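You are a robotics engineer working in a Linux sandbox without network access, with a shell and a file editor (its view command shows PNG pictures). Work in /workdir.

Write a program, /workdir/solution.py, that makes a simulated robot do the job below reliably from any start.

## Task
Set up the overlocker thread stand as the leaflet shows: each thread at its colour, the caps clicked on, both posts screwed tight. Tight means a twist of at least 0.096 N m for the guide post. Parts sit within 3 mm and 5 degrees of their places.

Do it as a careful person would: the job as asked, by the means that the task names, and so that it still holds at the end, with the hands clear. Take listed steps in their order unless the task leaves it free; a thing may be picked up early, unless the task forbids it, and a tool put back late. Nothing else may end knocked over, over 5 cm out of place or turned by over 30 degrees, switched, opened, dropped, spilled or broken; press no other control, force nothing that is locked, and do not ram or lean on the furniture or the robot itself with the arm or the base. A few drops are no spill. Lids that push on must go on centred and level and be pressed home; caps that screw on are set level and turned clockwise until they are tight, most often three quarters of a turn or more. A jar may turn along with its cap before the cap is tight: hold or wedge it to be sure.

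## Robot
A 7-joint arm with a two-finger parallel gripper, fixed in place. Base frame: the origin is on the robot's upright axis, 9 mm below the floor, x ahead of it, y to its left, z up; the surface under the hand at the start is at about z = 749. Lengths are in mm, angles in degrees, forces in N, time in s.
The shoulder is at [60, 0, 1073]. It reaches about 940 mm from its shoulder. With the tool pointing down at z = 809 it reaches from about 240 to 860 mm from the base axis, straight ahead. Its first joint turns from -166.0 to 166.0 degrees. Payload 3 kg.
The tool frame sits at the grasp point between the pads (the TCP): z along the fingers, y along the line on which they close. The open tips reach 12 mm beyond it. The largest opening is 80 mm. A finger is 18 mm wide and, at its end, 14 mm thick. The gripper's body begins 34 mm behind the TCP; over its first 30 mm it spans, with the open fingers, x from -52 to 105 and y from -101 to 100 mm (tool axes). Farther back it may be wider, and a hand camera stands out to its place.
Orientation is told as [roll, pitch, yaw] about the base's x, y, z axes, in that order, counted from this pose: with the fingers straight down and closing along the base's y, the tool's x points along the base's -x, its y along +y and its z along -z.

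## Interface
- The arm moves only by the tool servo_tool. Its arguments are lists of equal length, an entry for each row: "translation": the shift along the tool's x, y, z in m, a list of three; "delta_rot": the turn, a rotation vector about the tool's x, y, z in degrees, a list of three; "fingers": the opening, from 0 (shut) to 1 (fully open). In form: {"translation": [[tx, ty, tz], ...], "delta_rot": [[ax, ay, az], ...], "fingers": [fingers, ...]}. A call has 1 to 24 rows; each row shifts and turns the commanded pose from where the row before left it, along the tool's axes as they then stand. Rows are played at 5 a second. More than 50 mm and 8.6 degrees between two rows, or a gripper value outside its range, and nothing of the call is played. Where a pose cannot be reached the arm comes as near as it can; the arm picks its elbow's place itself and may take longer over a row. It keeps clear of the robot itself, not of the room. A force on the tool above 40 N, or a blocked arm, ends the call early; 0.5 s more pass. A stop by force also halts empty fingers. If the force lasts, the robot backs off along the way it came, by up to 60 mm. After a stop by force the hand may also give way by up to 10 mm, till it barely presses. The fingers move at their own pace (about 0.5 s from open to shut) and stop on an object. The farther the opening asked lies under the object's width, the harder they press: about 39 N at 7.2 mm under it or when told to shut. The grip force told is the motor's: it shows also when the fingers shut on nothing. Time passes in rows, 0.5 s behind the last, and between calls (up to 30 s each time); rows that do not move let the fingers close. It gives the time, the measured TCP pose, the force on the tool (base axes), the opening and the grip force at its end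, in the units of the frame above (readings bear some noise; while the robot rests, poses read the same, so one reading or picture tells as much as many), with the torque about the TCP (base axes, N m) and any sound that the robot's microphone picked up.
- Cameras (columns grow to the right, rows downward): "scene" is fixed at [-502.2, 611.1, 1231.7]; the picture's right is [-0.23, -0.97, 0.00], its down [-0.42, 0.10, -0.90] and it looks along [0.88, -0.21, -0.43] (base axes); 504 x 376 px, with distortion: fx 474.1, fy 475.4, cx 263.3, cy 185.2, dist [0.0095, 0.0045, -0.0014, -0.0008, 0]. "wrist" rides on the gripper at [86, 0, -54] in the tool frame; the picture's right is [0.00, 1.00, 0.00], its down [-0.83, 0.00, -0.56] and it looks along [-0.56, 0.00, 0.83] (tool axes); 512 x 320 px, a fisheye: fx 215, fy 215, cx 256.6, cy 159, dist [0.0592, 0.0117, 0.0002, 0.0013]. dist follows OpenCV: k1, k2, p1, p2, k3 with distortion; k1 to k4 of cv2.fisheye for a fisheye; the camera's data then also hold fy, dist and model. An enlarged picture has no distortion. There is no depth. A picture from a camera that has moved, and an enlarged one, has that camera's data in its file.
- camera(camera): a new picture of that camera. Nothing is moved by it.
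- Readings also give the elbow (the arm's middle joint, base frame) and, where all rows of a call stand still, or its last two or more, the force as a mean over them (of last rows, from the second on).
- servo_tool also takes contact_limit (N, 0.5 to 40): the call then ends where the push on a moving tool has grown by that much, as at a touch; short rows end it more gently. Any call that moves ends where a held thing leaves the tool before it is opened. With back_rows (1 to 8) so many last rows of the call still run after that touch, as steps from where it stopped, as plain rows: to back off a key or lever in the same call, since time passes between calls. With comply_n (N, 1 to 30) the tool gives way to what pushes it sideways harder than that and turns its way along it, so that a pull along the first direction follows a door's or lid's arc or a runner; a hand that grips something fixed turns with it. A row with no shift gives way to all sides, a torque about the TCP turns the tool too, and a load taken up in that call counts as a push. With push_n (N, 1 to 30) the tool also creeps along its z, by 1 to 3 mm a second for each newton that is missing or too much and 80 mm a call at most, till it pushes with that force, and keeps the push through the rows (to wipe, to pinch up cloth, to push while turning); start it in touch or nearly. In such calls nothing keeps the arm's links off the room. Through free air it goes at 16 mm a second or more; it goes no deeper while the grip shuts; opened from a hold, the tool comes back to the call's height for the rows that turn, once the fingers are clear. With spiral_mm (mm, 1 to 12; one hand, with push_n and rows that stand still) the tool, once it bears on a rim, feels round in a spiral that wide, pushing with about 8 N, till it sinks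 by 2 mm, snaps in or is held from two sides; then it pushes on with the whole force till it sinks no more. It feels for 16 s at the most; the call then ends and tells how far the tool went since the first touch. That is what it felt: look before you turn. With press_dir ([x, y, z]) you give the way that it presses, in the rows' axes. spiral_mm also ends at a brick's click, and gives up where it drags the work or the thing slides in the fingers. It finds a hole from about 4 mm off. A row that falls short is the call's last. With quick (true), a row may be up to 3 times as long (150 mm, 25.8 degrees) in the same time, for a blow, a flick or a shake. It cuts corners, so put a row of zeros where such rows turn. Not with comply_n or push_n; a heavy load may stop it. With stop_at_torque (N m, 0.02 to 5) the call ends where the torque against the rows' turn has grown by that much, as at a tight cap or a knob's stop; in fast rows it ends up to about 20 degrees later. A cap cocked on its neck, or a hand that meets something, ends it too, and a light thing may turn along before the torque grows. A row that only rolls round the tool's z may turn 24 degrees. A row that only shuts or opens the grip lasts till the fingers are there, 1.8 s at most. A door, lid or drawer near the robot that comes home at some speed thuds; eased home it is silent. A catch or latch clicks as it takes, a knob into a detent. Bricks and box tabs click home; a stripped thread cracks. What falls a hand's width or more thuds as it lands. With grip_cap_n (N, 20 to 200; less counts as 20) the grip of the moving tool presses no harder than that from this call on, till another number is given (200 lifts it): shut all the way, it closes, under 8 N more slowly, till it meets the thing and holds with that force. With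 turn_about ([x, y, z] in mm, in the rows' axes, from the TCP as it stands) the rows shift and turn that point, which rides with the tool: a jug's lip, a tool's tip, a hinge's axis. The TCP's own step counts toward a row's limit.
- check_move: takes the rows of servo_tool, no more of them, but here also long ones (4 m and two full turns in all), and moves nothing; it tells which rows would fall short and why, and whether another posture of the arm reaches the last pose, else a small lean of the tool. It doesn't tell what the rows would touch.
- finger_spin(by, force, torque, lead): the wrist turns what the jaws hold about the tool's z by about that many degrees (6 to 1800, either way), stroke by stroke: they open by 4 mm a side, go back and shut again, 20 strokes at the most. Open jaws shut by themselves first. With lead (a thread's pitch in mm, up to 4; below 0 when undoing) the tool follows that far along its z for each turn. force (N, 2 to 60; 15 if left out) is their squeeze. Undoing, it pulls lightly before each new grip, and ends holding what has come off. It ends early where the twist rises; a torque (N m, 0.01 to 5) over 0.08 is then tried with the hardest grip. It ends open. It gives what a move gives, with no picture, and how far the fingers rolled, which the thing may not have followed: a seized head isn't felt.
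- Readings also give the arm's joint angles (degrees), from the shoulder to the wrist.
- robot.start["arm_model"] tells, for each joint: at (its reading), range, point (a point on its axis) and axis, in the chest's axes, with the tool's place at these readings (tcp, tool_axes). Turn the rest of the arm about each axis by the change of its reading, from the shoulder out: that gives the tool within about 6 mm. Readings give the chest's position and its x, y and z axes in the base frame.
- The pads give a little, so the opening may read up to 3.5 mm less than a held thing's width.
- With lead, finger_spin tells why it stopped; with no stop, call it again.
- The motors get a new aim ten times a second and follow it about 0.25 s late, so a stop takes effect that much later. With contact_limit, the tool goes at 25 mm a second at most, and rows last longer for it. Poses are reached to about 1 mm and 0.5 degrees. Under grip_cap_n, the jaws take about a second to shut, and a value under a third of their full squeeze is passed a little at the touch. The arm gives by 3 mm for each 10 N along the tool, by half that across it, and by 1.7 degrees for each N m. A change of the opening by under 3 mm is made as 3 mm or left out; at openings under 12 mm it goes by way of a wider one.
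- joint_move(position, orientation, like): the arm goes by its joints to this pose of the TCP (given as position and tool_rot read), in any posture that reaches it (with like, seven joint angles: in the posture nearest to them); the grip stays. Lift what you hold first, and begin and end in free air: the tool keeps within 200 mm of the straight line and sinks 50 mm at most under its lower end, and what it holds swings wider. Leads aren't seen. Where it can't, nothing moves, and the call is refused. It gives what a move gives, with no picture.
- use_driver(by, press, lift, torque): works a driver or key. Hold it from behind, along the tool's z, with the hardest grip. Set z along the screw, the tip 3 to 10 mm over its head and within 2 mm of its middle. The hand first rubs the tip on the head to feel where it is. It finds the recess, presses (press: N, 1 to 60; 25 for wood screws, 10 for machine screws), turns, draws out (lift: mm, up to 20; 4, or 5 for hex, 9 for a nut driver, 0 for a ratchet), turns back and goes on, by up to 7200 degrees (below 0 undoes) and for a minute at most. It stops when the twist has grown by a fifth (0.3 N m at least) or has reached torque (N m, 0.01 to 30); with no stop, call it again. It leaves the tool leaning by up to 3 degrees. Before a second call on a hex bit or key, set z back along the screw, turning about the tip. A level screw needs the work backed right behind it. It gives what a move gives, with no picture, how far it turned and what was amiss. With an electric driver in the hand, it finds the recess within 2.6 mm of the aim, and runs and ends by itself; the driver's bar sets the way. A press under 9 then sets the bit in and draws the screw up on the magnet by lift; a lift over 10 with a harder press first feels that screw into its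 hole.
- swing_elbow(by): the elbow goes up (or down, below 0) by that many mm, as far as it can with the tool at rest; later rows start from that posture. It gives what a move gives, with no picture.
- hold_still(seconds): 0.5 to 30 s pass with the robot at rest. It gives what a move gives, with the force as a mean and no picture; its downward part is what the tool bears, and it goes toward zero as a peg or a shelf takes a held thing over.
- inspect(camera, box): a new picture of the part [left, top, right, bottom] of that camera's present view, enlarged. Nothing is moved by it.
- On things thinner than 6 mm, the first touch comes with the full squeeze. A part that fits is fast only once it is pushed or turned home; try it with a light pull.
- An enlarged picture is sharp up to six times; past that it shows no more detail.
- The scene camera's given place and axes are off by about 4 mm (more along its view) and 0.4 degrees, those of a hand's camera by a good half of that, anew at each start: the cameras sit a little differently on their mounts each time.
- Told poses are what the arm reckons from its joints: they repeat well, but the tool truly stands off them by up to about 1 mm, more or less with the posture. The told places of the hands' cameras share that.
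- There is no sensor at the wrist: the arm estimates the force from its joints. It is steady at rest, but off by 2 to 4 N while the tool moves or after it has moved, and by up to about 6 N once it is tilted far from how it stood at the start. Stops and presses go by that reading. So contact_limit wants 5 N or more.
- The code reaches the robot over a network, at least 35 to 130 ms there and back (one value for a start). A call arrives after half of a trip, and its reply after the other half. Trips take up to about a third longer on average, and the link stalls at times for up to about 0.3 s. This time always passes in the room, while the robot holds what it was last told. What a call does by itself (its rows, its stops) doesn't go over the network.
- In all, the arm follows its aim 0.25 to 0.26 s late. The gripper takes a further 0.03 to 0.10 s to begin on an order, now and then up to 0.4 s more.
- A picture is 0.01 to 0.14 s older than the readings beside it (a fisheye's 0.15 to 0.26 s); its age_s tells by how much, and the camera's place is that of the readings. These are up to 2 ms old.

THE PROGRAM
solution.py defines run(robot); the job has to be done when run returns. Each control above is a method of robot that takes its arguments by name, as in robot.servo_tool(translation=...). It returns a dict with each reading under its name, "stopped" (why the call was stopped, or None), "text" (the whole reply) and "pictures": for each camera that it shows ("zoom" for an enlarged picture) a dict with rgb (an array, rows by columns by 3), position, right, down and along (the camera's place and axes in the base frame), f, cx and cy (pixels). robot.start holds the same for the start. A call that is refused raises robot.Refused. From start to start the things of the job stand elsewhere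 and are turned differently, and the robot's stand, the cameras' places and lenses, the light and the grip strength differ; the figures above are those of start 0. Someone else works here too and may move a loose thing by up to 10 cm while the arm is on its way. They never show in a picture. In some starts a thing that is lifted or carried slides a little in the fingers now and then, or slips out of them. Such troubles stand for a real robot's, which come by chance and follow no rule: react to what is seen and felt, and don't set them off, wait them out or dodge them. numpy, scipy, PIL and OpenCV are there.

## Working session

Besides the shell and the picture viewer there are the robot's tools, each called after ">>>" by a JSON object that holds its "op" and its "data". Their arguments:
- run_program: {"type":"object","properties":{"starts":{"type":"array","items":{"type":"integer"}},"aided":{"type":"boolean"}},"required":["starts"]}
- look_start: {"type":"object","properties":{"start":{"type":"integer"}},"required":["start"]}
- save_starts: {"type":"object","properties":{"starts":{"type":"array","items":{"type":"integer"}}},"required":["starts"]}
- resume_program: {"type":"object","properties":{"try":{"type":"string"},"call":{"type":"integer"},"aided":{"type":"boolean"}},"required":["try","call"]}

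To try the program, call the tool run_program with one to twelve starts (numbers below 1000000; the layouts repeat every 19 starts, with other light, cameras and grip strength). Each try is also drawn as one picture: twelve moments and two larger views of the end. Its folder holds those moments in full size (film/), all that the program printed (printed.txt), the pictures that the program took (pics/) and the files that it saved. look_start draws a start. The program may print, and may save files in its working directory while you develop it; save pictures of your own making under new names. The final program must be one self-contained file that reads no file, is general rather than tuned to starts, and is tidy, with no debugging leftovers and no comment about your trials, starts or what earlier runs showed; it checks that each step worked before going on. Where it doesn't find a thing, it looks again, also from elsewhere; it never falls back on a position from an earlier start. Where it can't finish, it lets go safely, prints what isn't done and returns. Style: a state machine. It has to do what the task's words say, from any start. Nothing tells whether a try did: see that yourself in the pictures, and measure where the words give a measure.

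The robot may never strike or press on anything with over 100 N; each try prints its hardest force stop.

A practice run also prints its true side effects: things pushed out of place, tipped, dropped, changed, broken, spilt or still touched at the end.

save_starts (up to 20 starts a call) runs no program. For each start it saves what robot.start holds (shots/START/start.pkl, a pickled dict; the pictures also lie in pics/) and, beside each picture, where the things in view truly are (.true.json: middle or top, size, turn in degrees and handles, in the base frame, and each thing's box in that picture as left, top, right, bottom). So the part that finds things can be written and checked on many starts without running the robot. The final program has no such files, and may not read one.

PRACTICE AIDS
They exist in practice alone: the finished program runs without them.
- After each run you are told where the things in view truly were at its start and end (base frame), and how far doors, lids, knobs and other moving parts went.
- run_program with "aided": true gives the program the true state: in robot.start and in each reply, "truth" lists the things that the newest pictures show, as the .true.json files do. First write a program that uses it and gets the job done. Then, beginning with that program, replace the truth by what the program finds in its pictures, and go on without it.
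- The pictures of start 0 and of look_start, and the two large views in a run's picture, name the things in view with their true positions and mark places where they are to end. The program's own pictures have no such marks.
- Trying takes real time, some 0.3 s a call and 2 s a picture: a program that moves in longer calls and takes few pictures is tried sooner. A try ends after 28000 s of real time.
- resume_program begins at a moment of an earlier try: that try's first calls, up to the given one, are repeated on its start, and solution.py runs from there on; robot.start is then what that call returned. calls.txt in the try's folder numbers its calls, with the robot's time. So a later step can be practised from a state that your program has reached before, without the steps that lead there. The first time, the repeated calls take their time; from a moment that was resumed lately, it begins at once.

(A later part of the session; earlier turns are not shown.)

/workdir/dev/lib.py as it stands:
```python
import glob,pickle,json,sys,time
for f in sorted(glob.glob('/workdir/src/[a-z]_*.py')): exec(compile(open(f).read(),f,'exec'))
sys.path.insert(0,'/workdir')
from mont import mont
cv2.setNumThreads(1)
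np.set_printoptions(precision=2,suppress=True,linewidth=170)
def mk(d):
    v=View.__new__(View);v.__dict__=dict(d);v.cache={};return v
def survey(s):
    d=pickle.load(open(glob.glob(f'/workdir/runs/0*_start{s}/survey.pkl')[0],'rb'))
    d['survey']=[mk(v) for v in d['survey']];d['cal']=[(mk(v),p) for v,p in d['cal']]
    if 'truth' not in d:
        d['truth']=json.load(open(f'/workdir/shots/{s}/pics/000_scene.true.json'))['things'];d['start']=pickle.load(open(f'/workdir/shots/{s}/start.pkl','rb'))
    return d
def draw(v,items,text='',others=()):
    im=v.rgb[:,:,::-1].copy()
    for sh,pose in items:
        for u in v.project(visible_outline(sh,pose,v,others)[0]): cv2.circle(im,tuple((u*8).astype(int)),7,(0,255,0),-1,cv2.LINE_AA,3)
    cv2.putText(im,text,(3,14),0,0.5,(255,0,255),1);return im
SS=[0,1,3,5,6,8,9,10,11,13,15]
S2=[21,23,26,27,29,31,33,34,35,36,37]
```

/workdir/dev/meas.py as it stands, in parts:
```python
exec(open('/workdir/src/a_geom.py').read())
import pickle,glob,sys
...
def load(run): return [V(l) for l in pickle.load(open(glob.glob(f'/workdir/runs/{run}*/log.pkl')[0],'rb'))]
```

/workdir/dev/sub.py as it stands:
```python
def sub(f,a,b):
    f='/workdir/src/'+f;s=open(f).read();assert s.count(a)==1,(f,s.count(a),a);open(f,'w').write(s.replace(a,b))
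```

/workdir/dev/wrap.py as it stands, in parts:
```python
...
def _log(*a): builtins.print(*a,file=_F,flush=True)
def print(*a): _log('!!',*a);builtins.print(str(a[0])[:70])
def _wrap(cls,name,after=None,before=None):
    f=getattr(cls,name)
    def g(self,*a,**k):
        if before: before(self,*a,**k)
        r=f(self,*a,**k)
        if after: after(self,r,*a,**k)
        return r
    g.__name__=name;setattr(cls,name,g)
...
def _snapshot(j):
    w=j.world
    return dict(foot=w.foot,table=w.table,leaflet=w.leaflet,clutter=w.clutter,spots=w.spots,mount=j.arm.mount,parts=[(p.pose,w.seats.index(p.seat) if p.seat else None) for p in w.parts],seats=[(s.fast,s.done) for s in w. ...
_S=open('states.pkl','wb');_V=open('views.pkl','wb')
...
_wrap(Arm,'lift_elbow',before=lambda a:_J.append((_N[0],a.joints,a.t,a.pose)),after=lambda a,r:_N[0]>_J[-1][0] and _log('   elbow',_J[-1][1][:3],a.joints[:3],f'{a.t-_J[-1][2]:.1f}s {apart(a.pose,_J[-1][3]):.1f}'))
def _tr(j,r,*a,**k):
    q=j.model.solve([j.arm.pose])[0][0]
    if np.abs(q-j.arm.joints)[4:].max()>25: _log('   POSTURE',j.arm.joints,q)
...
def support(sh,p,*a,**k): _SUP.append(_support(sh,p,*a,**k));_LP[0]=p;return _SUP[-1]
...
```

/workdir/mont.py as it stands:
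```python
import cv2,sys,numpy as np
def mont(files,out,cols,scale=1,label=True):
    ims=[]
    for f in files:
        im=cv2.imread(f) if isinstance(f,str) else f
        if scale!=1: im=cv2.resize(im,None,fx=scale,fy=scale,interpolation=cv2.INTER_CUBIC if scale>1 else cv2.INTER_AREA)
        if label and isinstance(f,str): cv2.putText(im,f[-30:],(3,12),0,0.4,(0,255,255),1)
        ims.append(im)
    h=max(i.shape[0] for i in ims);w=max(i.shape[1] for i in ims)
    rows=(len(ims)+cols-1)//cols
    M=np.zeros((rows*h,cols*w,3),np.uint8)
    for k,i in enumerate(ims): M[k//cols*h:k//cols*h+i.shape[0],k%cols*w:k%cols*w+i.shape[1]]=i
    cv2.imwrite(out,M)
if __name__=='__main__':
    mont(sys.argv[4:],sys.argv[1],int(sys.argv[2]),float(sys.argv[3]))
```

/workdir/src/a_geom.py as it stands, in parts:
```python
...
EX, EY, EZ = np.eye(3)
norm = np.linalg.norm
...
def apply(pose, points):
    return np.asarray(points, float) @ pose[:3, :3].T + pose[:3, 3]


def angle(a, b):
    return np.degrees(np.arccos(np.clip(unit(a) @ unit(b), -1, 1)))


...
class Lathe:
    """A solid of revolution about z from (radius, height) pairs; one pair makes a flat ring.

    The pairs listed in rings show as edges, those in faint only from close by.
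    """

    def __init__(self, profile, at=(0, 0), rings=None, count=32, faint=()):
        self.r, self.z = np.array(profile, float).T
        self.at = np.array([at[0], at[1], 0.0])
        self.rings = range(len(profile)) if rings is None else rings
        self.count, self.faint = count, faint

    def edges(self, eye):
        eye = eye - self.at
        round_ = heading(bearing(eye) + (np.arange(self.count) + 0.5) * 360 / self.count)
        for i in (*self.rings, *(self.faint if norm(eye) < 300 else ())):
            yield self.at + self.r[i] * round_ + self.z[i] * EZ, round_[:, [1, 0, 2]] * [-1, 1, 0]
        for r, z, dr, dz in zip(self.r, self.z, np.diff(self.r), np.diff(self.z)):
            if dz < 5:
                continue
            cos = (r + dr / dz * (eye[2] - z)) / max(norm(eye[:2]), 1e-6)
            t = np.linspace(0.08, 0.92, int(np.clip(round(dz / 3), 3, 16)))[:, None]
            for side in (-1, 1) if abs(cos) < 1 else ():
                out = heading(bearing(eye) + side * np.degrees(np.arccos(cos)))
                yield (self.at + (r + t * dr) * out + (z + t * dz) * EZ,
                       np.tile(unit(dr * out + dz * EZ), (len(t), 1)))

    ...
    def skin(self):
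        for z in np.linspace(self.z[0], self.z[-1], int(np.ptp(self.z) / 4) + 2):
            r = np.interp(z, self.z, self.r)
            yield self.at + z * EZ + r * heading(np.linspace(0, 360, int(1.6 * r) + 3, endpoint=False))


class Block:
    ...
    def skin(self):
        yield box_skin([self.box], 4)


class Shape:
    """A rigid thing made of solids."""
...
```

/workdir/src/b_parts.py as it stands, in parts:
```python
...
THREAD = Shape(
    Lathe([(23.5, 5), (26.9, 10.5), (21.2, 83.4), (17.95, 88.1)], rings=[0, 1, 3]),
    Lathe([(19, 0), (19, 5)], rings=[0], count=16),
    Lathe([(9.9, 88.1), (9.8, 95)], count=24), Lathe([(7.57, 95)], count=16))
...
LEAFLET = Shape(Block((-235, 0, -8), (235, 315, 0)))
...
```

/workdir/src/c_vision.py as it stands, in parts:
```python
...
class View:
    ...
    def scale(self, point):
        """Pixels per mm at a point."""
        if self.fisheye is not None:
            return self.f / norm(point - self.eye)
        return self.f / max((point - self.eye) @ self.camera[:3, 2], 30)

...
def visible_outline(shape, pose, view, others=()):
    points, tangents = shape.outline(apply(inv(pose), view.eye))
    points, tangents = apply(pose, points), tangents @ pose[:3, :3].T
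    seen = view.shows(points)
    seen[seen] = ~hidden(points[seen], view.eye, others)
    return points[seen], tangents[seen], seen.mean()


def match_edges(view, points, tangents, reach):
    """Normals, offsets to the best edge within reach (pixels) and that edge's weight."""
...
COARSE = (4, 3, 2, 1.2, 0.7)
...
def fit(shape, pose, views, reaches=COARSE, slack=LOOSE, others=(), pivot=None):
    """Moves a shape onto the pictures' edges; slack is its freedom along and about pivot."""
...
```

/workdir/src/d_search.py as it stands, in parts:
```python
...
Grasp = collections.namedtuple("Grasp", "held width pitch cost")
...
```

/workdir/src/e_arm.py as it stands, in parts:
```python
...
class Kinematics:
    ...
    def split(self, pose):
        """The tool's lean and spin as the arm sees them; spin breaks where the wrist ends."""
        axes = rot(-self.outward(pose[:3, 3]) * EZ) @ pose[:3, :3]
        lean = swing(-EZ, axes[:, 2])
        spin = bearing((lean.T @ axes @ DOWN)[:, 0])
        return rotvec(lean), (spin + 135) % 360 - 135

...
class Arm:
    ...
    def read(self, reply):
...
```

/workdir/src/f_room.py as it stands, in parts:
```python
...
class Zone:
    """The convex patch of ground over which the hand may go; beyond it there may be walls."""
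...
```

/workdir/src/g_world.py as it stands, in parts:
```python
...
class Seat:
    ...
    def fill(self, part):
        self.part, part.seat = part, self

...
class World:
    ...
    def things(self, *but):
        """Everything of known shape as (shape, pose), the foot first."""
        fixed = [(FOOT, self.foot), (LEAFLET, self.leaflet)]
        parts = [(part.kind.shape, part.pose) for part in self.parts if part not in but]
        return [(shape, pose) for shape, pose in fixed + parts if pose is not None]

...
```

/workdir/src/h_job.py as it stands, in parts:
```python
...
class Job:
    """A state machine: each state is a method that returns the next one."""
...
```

View /workdir/runs/015_start29/film.png

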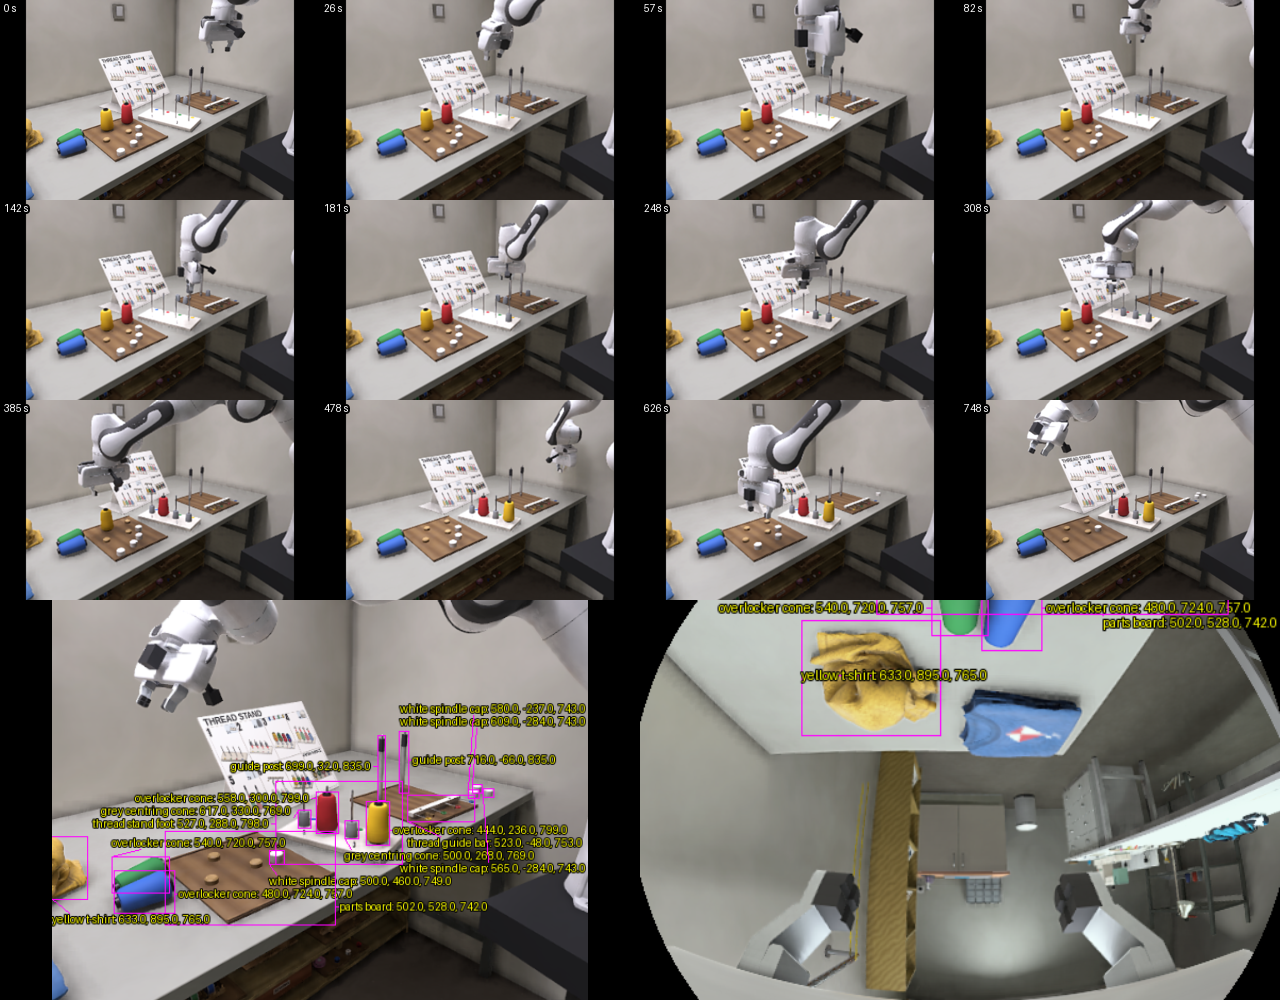

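```bash
cd /workdir && cat >> dev/lib.py <<'E'
def stream(f):
    F=open(f,'rb');o=[]
    try:
        while 1:o.append(pickle.load(F))
    except EOFError: return o
def views_of(run):
    o={}
    for n,d in stream(f'/workdir/runs/{run}/views.pkl'):
        g=glob.glob(f'/workdir/runs/{run}/pics/{n:03d}_zoom.png')
        if g: v=mk(d);v.rgb=cv2.imread(g[0])[:,:,::-1].copy();o[n]=v
    return o
def job_at(run,call,name=None):
    class R: start=pickle.load(open(f'/workdir/runs/{run}/start.pkl','rb'));Refused=KeyError
    n,d=[x for x in stream(f'/workdir/runs/{run}/states.pkl') if x[1]['call']>=call and name in (None,x[0])][0]
    j=Job(R);w=j.world
    for k in 'foot table leaflet clutter spots'.split(): setattr(w,k,d[k])
    j.arm.mount=d['mount'];j.arm.pose=d['tool']
    for p,(pose,s) in zip(w.parts,d['parts']):
        p.pose=pose
        if s is not None: w.seats[s].fill(p)
    for s,(f,dn) in zip(w.seats,d['seats']): s.fast,s.done=f,dn
    j.part=None if d['part'] is None else w.parts[d['part']];j.seat=None if d['seat'] is None else w.seats[d['seat']]
    j.grasp=d['grasp'] and Grasp(*d['grasp'])
    if 'zone' in d: w.zone=Zone.__new__(Zone);w.zone.bounds=d['zone']
    elif w.spots: w.zone=Zone((j.model.shoulder,330),(np.vstack([apply(p,s.skin[::9]) for s,p in w.things() if s is not LEAFLET]),140),(w.spots[0],40))
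    return j
E
python3 - <<'E'
s=open('/workdir/dev/wrap.py').read()
s=s.replace("return dict(foot=w.foot,","return dict(zone=w.zone and w.zone.bounds,foot=w.foot,")
s=s.replace("def _tr(","_wrap(Arm,'nudge',after=lambda a,r,o:_log('   nudge',o,a.pose[2,3],a.force,r or ''))\n_wrap(Arm,'play',after=lambda a,r,*x,**k:r and 'contact_limit' not in k and _log('   STOP',r,a.force))\ndef _tr(")
open('/workdir/dev/wrap.py','w').write(s)
E
grep -n "green\|blue" runs/015_start29/trace.txt | head; cat src/c_vision.py
```

```text
5:   detect green thread False ['0.55 [551.7 675.4 761. ] t96.0']
7:   detect blue thread False ['0.65 [485.8 677.6 761.6] t96.1']
111:LOOK c277 t429 r518 green thread 5 
113:PICK c286 t441 r528 green thread 5 
114:MAKE_ROOM c286 t441 r528 green thread 5 
126:LOOK c313 t489 r593 blue thread 7 
129:PICK c323 t506 r607 blue thread 7 
130:MAKE_ROOM c323 t506 r607 blue thread 7 
139:LOOK c337 t532 r630 green thread 5 
141:PICK c346 t543 r639 green thread 5 


# ---------------------------------------------------------------- pictures


class View:
    """A picture of the wrist camera, with the pose and opening of the hand that took it."""

    def __init__(self, picture, gap, mount):
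        self.rgb = np.asarray(picture["rgb"])
        self.f = picture["f"]
        self.centre = np.array([picture["cx"], picture["cy"]])
        self.fisheye = picture["dist"] if picture.get("model") == "fisheye" else None
        axes = np.array([picture["right"], picture["down"], picture["along"]]).T
        self.tool = frame(rot(rotvec(axes)), picture["position"]) @ inv(MOUNT)
        self.gap = gap
        self.cache = {}
        self.remount(mount)

    def remount(self, mount):
        self.camera = self.tool @ mount
        self.eye = self.camera[:3, 3]
        self.cache.pop("open", None)

    def bend(self, theta):
        return theta * np.polyval([*self.fisheye[::-1], 1], theta ** 2)

    def project(self, points):
        local = (points - self.eye) @ self.camera[:3, :3]
        if self.fisheye is None:
            return self.centre + self.f * local[..., :2] / np.maximum(local[..., 2:], 1)
        theta = np.arctan2(norm(local[..., :2], axis=-1, keepdims=True), local[..., 2:])
        return self.centre + self.f * self.bend(theta) * unit(local[..., :2])

    def rays(self, pixels):
        flat = (pixels - self.centre) / self.f
        radius = norm(flat, axis=-1, keepdims=True)
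        theta = np.arctan(radius)
        if self.fisheye is not None:
            table = np.linspace(0, 1.6, 200)
            theta = np.interp(radius, self.bend(table), table)
        local = np.concatenate([unit(flat) * np.sin(theta), np.cos(theta)], -1)
        return local @ self.camera[:3, :3].T

    def ground(self, pixels, height):
        """Where the rays through pixels meet a level plane."""
        rays = self.rays(pixels)
        return self.eye + rays * (height - self.eye[2]) / np.minimum(rays[..., 2:], -0.05)

    def scale(self, point):
        """Pixels per mm at a point."""
        if self.fisheye is not None:
            return self.f / norm(point - self.eye)
        return self.f / max((point - self.eye) @ self.camera[:3, 2], 30)

    def pick(self, image, pixels):
        """Nearest values of an image of this view's size; zero outside it."""
        x, y = np.moveaxis(np.rint(pixels).astype(int), -1, 0)
        inside = (x >= 0) & (y >= 0) & (x < image.shape[1]) & (y < image.shape[0])
        values = image[y * inside, x * inside]
        return values * inside.reshape(inside.shape + (1,) * (image.ndim - 2))

    def open_mask(self):
        """The pixels that the hand does not hide."""
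        if "open" not in self.cache:
            mask = np.zeros(self.rgb.shape[:2], np.uint8)
            mask[3:-3, 3:-3] = 1
            for low, high in hand_boxes(self.gap)[:7]:
                corners = apply(self.tool, list(itertools.product(*zip(low - 1, high + 1))))
                hull = cv2.convexHull(self.project(corners).astype(np.int32))
                cv2.fillConvexPoly(mask, hull, 0)
            self.cache["open"] = mask > 0
        return self.cache["open"]

    def shows(self, points):
        """Which points are in the picture, beside the fingers or between them."""
        pixels, local = self.project(points), apply(inv(self.tool), points)
        between = ((np.abs(local[..., 1]) < self.gap / 2 - 0.3) & (norm(local, axis=-1) < 34)
                   & ((pixels > 3) & (pixels < np.array(self.rgb.shape[1::-1]) - 4)).all(-1))
        return self.pick(self.open_mask(), pixels) | between

    def gradients(self, blur):
        if blur not in self.cache:
            smooth = cv2.GaussianBlur(self.rgb.astype(np.float32), (0, 0), blur)
            gain = np.clip(150 / (cv2.blur(smooth.mean(2), (15, 15)) + 25), 1, 2)[..., None]
            self.cache[blur] = [
                gain * cv2.Scharr(smooth, -1, dx, 1 - dx, scale=np.hypot(blur, 1) / 32)
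                for dx in (1, 0)]
        return self.cache[blur]

    def tint(self):
        """Log ratios red/green and green/blue, less the colour cast of the pale surfaces."""
        if "tint" not in self.cache:
            smooth = cv2.GaussianBlur(self.rgb.astype(np.float32), (0, 0), 0.8)
            tint = -np.diff(np.log(smooth + 10), axis=2)
            pale = (norm(tint, axis=2) < 0.3) & (smooth.min(2) > 70) & (smooth.min(2) < 245)
            self.cache["tint"] = tint - (np.median(tint[pale], 0) if pale.sum() > 500 else 0)
        return self.cache["tint"]

    def colour_mask(self, colour, gain=1.0):
        u, v = np.moveaxis(gain * self.tint(), 2, 0)
        if colour == "yellow":
            return (v - u > 0.4) & (v > 0.5) & (u > -0.25)
        if colour == "green":
            return (u < -0.3) & (v > -0.05)
        if colour == "red":
            return (u - v > 0.5) & (u > 0.55)
        return (v < -0.25) & (u < 0.1) & (u + v < -0.45)

    def blobs(self, colour, height, gains=(1.0, 3.0)):
        """Strong or pale patches of a colour as (place on a level plane, apparent width in mm)."""
        for gain in gains:
            mask = (self.colour_mask(colour, gain) & self.open_mask()).astype(np.uint8)
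            _, _, stats, centres = cv2.connectedComponentsWithStats(mask)
            for area, centre in zip(stats[1:, cv2.CC_STAT_AREA], centres[1:]):
                if area >= 20:
                    place = self.ground(centre, height)
                    yield place, 2 * np.sqrt(area / np.pi) / self.scale(place)


def hidden(points, eye, others):
    """Which points lie behind any of the (shape, pose) pairs, as seen from eye."""
    result = np.zeros(len(points), bool)
    for shape, pose in others:
        local, origin = apply(inv(pose), points), apply(inv(pose), eye)
        way = unit(origin - local)
        nearest = ((shape.middle - local) * way).sum(1)
        miss = norm(local + nearest[:, None] * way - shape.middle, axis=1)
        near = (miss < shape.reach + 1) & (nearest > -shape.reach) & ~result
        if near.any():
            along = np.maximum(nearest[near, None] + np.arange(-shape.reach, shape.reach, 5), 6)
            rays = local[near, None] + along[..., None] * way[near, None]
            result[near] = shape.holds(rays, 0.7).any(1)
    return result


def visible_outline(shape, pose, view, others=()):
    points, tangents = shape.outline(apply(inv(pose), view.eye))
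    points, tangents = apply(pose, points), tangents @ pose[:3, :3].T
    seen = view.shows(points)
    seen[seen] = ~hidden(points[seen], view.eye, others)
    return points[seen], tangents[seen], seen.mean()


def match_edges(view, points, tangents, reach):
    """Normals, offsets to the best edge within reach (pixels) and that edge's weight."""
    pixels = view.project(points)
    normals = unit(view.project(points + 0.1 * tangents) - pixels)[:, ::-1] * [1, -1]
    step = max(0.5, reach / 10)
    offsets = step * np.arange(-np.ceil(reach / step) - 1, np.ceil(reach / step) + 2)
    grid = (pixels[:, None] + offsets[:, None] * normals[:, None]).astype(np.float32)
    gx, gy = (cv2.remap(g, grid, None, cv2.INTER_CUBIC)
              for g in view.gradients(1.0 if step < 1.5 else 2.0))
    nx, ny = normals.T[:, :, None, None]
    across, along = norm(gx * nx + gy * ny, axis=2), norm(gx * ny - gy * nx, axis=2)
    before, peak, after = across[:, :-2], across[:, 1:-1], across[:, 2:]
    strength = np.clip((peak - 1.5 * along[:, 1:-1] - 1) / 4, 0, 1)
    strength *= (peak >= before) & (peak > after)
    merit = strength * peak ** 0.25 * np.exp(-(offsets[1:-1] / reach) ** 2)
    best = np.arange(len(points)), merit.argmax(1)
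    fine = 0.5 * (before - after)[best] / np.minimum((before + after - 2 * peak)[best], -1e-6)
    return normals, offsets[1:-1][best[1]] + step * np.clip(fine, -1, 1), strength[best]


def motion_rows(view, points, normals, pivot):
    """How far points move along their normals for each shift and turn of the pivot frame."""
    arms = points - pivot[:3, 3]
    moves = [*pivot[:3, :3].T, *(np.radians(np.cross(axis, arms)) for axis in pivot[:3, :3].T)]
    pixels = view.project(points)
    return np.stack([((view.project(points + 0.01 * move) - pixels) * normals).sum(1) * 100
                     for move in moves], 1)


def edge_terms(shape, pose, view, outline, reach):
    """Weighted edge misfits of an outline given in the thing's frame, within reach mm."""
    points, tangents = apply(pose, outline[0]), outline[1] @ pose[:3, :3].T
    pixels = max(reach * view.scale(apply(pose, shape.middle)), 1.5)
    normals, misfit, strength = match_edges(view, points, tangents, pixels)
    spread = pixels / 3
    return points, normals, misfit, np.sqrt(strength / (spread ** 2 + misfit ** 2))


def own_outlines(shape, pose, views, others):
    for view in views:
        points, tangents, _ = visible_outline(shape, pose, view, others)
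        if len(points) > 5:
            yield view, (apply(inv(pose), points), tangents @ pose[:3, :3])


LOOSE = (10, 10, 4, 15, 15, 15)
LEVEL = (10, 10, 4, 0.01, 0.01, 15)
COARSE = (4, 3, 2, 1.2, 0.7)
FINE = (1.5, 0.9, 0.6)


def fit(shape, pose, views, reaches=COARSE, slack=LOOSE, others=(), pivot=None):
    """Moves a shape onto the pictures' edges; slack is its freedom along and about pivot."""
    pivot = shift(apply(pose, shape.middle)) if pivot is None else pivot
    start, moved, stiffness = inv(pivot) @ pose, np.zeros(6), 2 / np.array(slack)
    for reach in reaches:
        outlines = list(own_outlines(shape, pose, views, others))
        for _ in range(3):
            rows, sides = [np.diag(stiffness)], [-stiffness * moved]
            for view, outline in outlines:
                points, normals, misfit, weight = edge_terms(shape, pose, view, outline, reach)
                centre = pivot @ shift(moved[:3])
                rows.append(motion_rows(view, points, normals, centre) * weight[:, None])
                sides.append(misfit * weight)
            moved += np.linalg.lstsq(np.vstack(rows), np.concatenate(sides), rcond=None)[0]
            pose = pivot @ frame(rot(moved[3:]), moved[:3]) @ start
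    return pose


def support(shape, pose, views, others=(), least=0.25):
    """The share of a shape's visible outline that lies on edges; 0 if too little is in view."""
    hits = []
    for view in views:
        points, tangents, share = visible_outline(shape, pose, view, others)
        if share >= least:
            reach = max(0.45 * view.scale(apply(pose, shape.middle)), 1.0)
            hits.append(np.minimum(2 * match_edges(view, points, tangents, reach)[2], 1))
    return float(np.concatenate(hits).mean()) if hits else 0.0


def calibrate(mount, foot, views):
    """The camera mount and foot pose that best agree with the foot as fitted in each view."""
    marks = np.array([(x, y, z) for x in (-99, 99) for y, z in ((-42, 0), (51, 0), (0, 80))])
    seen = [(view.tool, apply(inv(view.camera) @ pose, marks)) for view, pose in views]

    def poses(x):
        return mount @ frame(rot(x[3:6]), x[:3]), foot @ frame(rot(x[9:]), x[6:9])

    def misfit(x):
        camera, stand = poses(x)
        gaps = [apply(tool @ camera, local) - apply(stand, marks) for tool, local in seen]
        return np.concatenate([np.ravel(gaps), 0.03 * x[:3], 0.3 * x[3:6]])

    result = least_squares(misfit, np.zeros(12), loss="soft_l1", f_scale=0.3)
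    return (*poses(result.x), float(np.median(np.abs(result.fun[:-6]))))


def colour_rows(view, height):
    """Level frames of rows of small patches in the kit's colour order, x from yellow to blue."""
    spots = [[place for place, width in view.blobs(colour, height) if 5 < width < 26]
             for colour in COLOURS]
    found = []
    for i, j in itertools.combinations(range(4), 2):
        for a, b in itertools.product(spots[i], spots[j]):
            pitch = (b - a) / (j - i)
            if abs(norm(pitch) - 66) > 7:
                continue
            count = sum(any(norm(a + (k - i) * pitch - c) < 7 for c in spots[k]) for k in range(4))
            middle = a + (1.5 - i) * pitch
            found.append((count + 0.1 * (j - i), frame(rot(bearing(pitch) * EZ), middle),
                          66 / norm(pitch)))
    rows = []
    for count, row, stretch in sorted(found, key=lambda item: -item[0]):
        if all(norm(row[:3, 3] - other[:3, 3]) > 15 for _, other, _ in rows):
            rows.append((int(count), row, stretch))
    return rows


def stereo_points(first, second):
    """Points in the room from the corners that two pictures, taken side by side, share."""
    greys = [cv2.GaussianBlur(np.log(view.rgb.mean(2, dtype=np.float32) + 10), (0, 0), 0.8)
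             for view in (first, second)]
    a, b = (np.clip(128 + 250 * (grey - cv2.GaussianBlur(grey, (0, 0), 12)), 0, 255).astype(np.uint8)
            for grey in greys)
    inner = cv2.erode(first.open_mask().astype(np.uint8), np.ones((21, 21)))
    here = cv2.goodFeaturesToTrack(a, 1200, 0.01, 5, mask=inner)
    if here is None:
        return np.zeros((0, 3))
    there, found, _ = cv2.calcOpticalFlowPyrLK(a, b, here, None, winSize=(15, 15), maxLevel=4)
    back, _, _ = cv2.calcOpticalFlowPyrLK(b, a, there, None, winSize=(15, 15), maxLevel=4)
    u, v = first.rays(here[:, 0]), second.rays(there[:, 0])
    base, normal = second.eye - first.eye, np.cross(u, v)
    depth = (np.cross(base, v) * normal).sum(1) / np.maximum((normal ** 2).sum(1), 1e-9)
    good = ((found[:, 0] > 0) & (norm(back - here, axis=2)[:, 0] < 0.3) & (depth > 100)
            & (np.abs((unit(np.cross(base, u)) * v).sum(1)) * first.f < 1.5))
    return (first.eye + depth[:, None] * u)[good]
```

```bash
cd /workdir && cat > dev/t10.py <<'E'
exec(open('/workdir/dev/lib.py').read())
run='015_start29';V=views_of(run);j=job_at(run,323,'pick');w=j.world
P=[p for p in w.parts if p.kind.name in('green thread','blue thread')]
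for p in P: print(p.pose[:3,3],p.pose[:3,2],norm((p.pose[:3,3]-j.model.shoulder)[:2]))
ims=[]
for n in V:
    if 277<n<=286 or 313<n<=323:
        ims.append(draw(V[n],[(THREAD,p.pose) for p in P],f'{n} '+str([round(support(THREAD,p.pose,[V[n]],w.things(p)),2) for p in P])))
mont(ims[::2],'/tmp/m.png',2,1.3)
E
python3 dev/t10.py
```

```text
[551.82 675.96 761.7 ] [-0.26  0.96 -0.1 ] 835.9467247293018
[486.03 677.5  762.17] [-0.12  0.99 -0.11] 800.2982807076803
```

View /tmp/m.png

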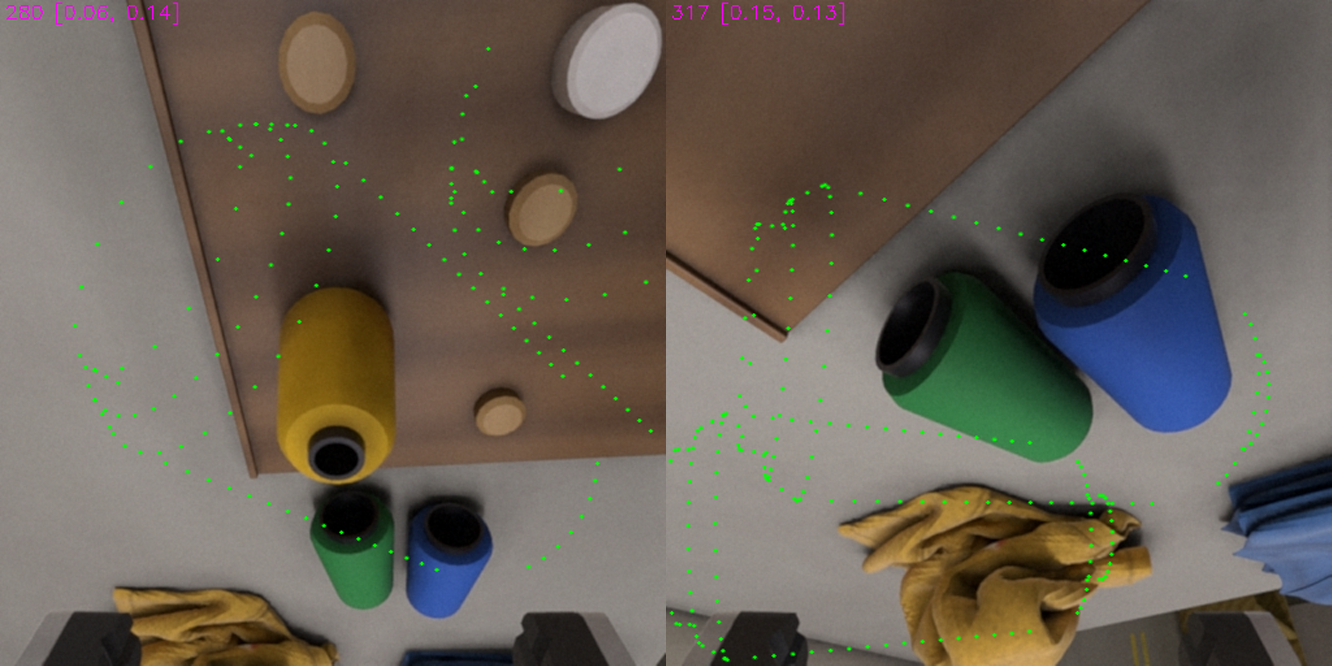

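```bash
cd /workdir && python3 - <<'E'
s=open('dev/lib.py').read()
a=s.index('def views_of');b=s.index('def job_at')
s=s[:a]+'''def views_of(run,lo=0,hi=1e9):
    o={};G=sorted(glob.glob(f'/workdir/runs/{run}/pics/*_zoom.png'),key=lambda f:int(f.split('/')[-1].split('_')[0]));S=stream(f'/workdir/runs/{run}/views.pkl');assert len(G)==len(S),(len(G),len(S))
    for (n,d),g in zip(S,G):
        if lo<n<=hi: v=mk(d);v.rgb=cv2.imread(g)[:,:,::-1].copy();o[n]=v
    return o
'''+s[b:]
open('dev/lib.py','w').write(s)
E
python3 dev/t10.py
```

```text
[551.82 675.96 761.7 ] [-0.26  0.96 -0.1 ] 835.9467247293018
[486.03 677.5  762.17] [-0.12  0.99 -0.11] 800.2982807076803
```

View /tmp/m.png

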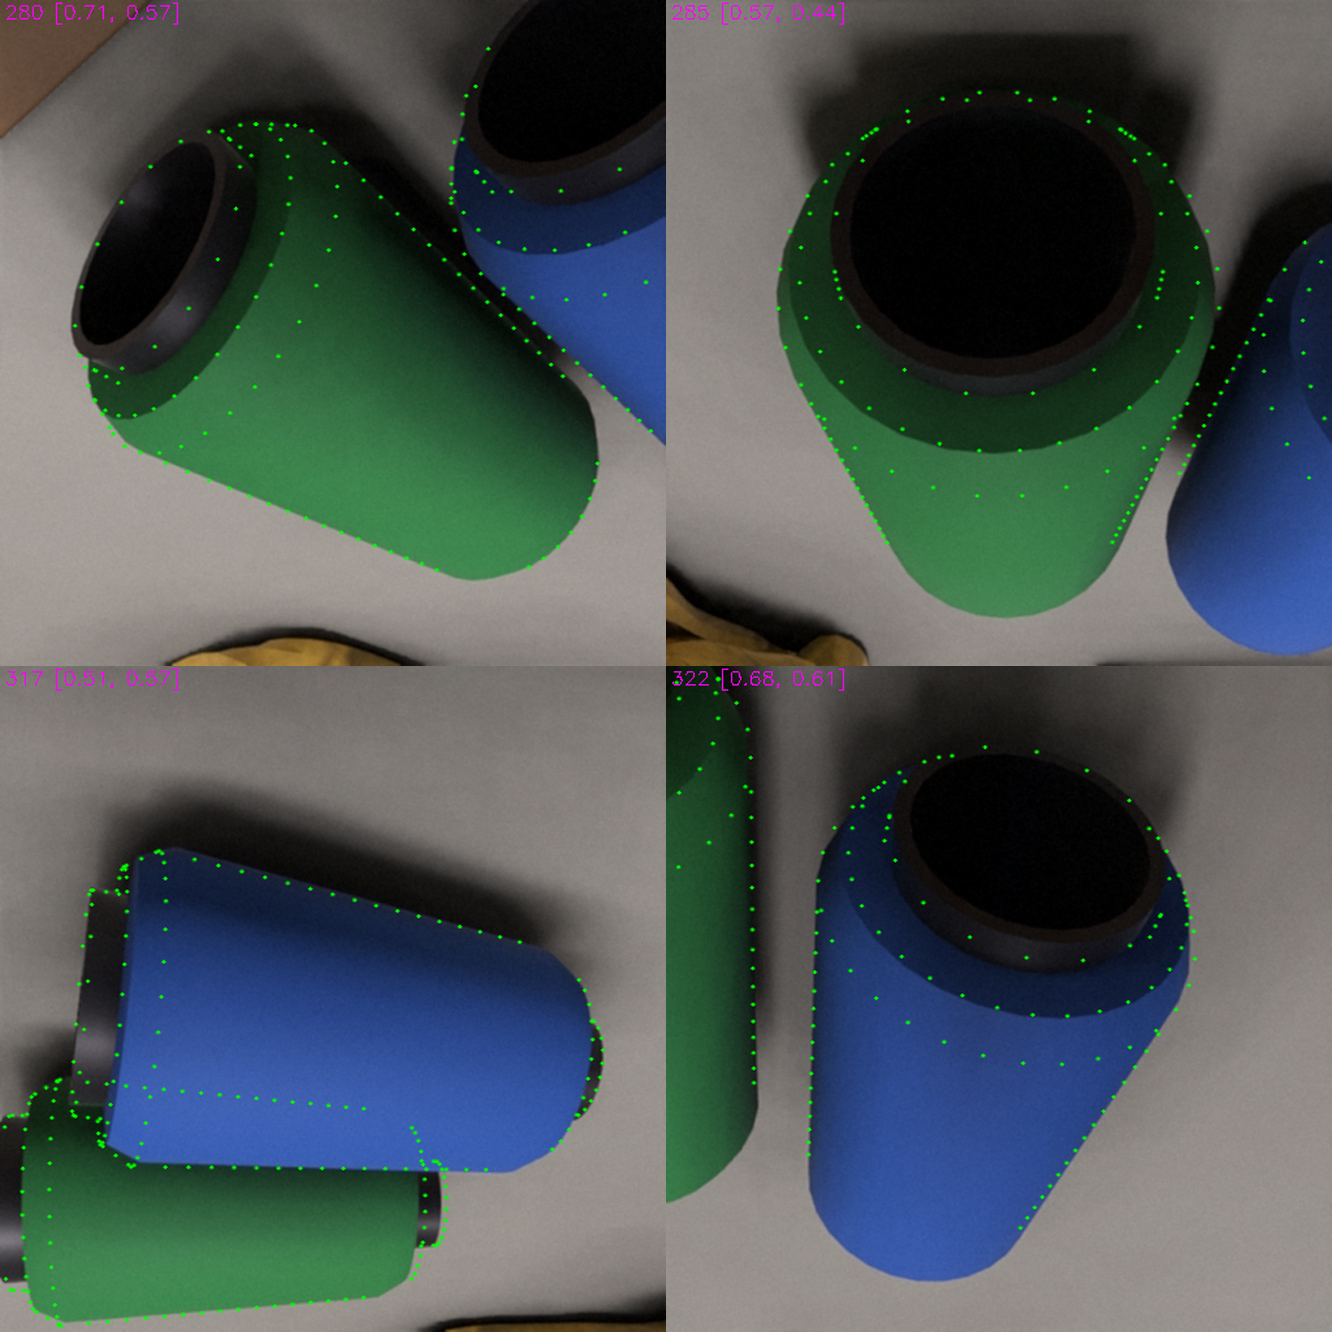

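```bash
cd /workdir && python3 - <<'E'
exec(open('dev/sub.py').read())
sub('c_vision.py',"LEVEL = (10, 10, 4, 0.01, 0.01, 15)\n","")
sub('a_geom.py','''    The pairs listed in rings show as edges, those in faint only from close by.
''','''    The pairs listed in rings show as edges, those in faint only from close by,
    and those in soft only where they are part of the silhouette.
''')
sub('a_geom.py','count=32, faint=()):','count=32, faint=(), soft=()):')
sub('a_geom.py','self.count, self.faint = count, faint','self.count, self.faint, self.soft = count, faint, soft')
sub('a_geom.py','''        for i in (*self.rings, *(self.faint if norm(eye) < 300 else ())):
            yield self.at + self.r[i] * round_ + self.z[i] * EZ, round_[:, [1, 0, 2]] * [-1, 1, 0]
''','''        for i in (*self.rings, *self.soft, *(self.faint if norm(eye) < 300 else ())):
            out = round_
            if i in self.soft:
                dr, dz = np.diff([self.r[i - 1:i + 2], self.z[i - 1:i + 2]])
                facing = dz * (out @ eye - self.r[i])[:, None] - dr * (eye[2] - self.z[i])
                out = out[facing.prod(1) < 0]
            yield self.at + self.r[i] * out + self.z[i] * EZ, out[:, [1, 0, 2]] * [-1, 1, 0]
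''')
E
cat > dev/t11.py <<'E'
exec(open('/workdir/dev/lib.py').read())
D=[]
for run in ('015_start29','015_start3','015_start23','014_start26'):
    S=stream(f'/workdir/runs/{run}/states.pkl');k=0
    for (n0,a),(n1,b) in zip(S,S[1:]):
        if n0=='look' and n1=='pick' and b['part']<4 and k<5:
            j=job_at(run,b['call'],'pick');k+=1
            D.append((j.part.pose,list(views_of(run,a['call'],b['call']).values())[::2],j.world.things(j.part)))
def shape(x):
    return Shape(Lathe([(x[0],x[1]),(x[2],x[3]),(x[7],83.4),(17.95,88.1)],rings=[0,3],soft=[1,2]),Lathe([(x[4],0),(x[5],x[1])],count=24),Lathe([(x[6],0)],count=12),Lathe([(9.9,88.1),(9.8,95)],count=24),Lathe([(7.57,95)],count=16))
x=np.array([23.3,5,26.9,10.5,17.6,17.3,15.4,21.2])
def score(sh,P):
    t=[]
    for p,(_,V,o) in zip(P,D):
        for v in V:
            pts,tg,_=visible_outline(sh,p,v);sc=v.scale(apply(p,sh.middle))
            _,m,s=match_edges(v,pts,tg,0.8*sc);t.append((np.minimum(2*s,1)*np.exp(-(m/sc/0.4)**2)).mean())
    return np.mean(t)
P=[d[0] for d in D]
for it in range(4):
    sh=shape(x);P=[fit(sh,p,V,COARSE,others=o) for p,(_,V,o) in zip(P,D)]
    print(x,[(round(angle(p[:3,2],EZ),1),round(support(sh,p,V,o),2)) for p,(_,V,o) in zip(P,D)],flush=True)
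    if it==3:break
    for i in range(len(x)):
        c=[x+np.eye(len(x))[i]*d for d in np.array([-.6,-.3,0,.3,.6])/(it+1)];x=max(c,key=lambda y:score(shape(y),P))
E
OMP_NUM_THREADS=1 python3 dev/t11.py | sed 's/np.float64//g'
```

```text
[23.3  5.  26.9 10.5 17.6 17.3 15.4 21.2] [((0.2), 0.95), ((0.1), 0.93), ((95.0), 0.71), ((95.3), 0.69), ((95.1), 0.69), ((95.8), 0.68), ((95.2), 0.72), ((94.4), 0.79), ((94.4), 0.77), ((0.2), 0.96), ((94.6), 0.72), ((94.6), 0.76), ((0.0), 0.95), ((0.2), 0.94), ((0.0), 0.95), ((96.2), 0.71), ((93.7), 0.69), ((0.1), 0.97), ((0.1), 0.94), ((0.3), 0.98)]
[22.7  5.6 27.2 10.5 17.9 17.3 16.  21.2] [((0.2), 0.94), ((0.1), 0.92), ((94.6), 0.71), ((94.5), 0.78), ((94.6), 0.73), ((94.7), 0.8), ((94.9), 0.77), ((94.4), 0.85), ((94.4), 0.78), ((0.1), 0.94), ((94.6), 0.8), ((94.6), 0.82), ((0.1), 0.94), ((0.1), 0.92), ((0.1), 0.95), ((95.2), 0.79), ((94.8), 0.81), ((0.1), 0.95), ((0.1), 0.95), ((0.2), 0.95)]
[22.55  5.9  27.2  10.8  18.2  17.6  16.   21.2 ] [((0.2), 0.94), ((0.1), 0.92), ((94.5), 0.79), ((94.5), 0.83), ((94.5), 0.79), ((94.6), 0.84), ((94.7), 0.89), ((94.3), 0.85), ((94.4), 0.83), ((0.1), 0.95), ((94.4), 0.83), ((94.5), 0.82), ((0.1), 0.94), ((0.2), 0.92), ((0.1), 0.95), ((94.5), 0.83), ((94.6), 0.86), ((0.1), 0.95), ((0.1), 0.94), ((0.2), 0.96)]
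[22.75  6.   27.2  10.9  18.3  17.8  16.1  21.2 ] [((0.2), 0.94), ((0.1), 0.92), ((94.4), 0.81), ((94.4), 0.83), ((94.3), 0.8), ((94.5), 0.85), ((94.6), 0.9), ((94.3), 0.85), ((94.3), 0.84), ((0.1), 0.94), ((94.3), 0.84), ((94.5), 0.81), ((0.1), 0.94), ((0.2), 0.93), ((0.1), 0.95), ((94.4), 0.83), ((94.5), 0.88), ((0.1), 0.96), ((0.1), 0.93), ((0.2), 0.96)]
```

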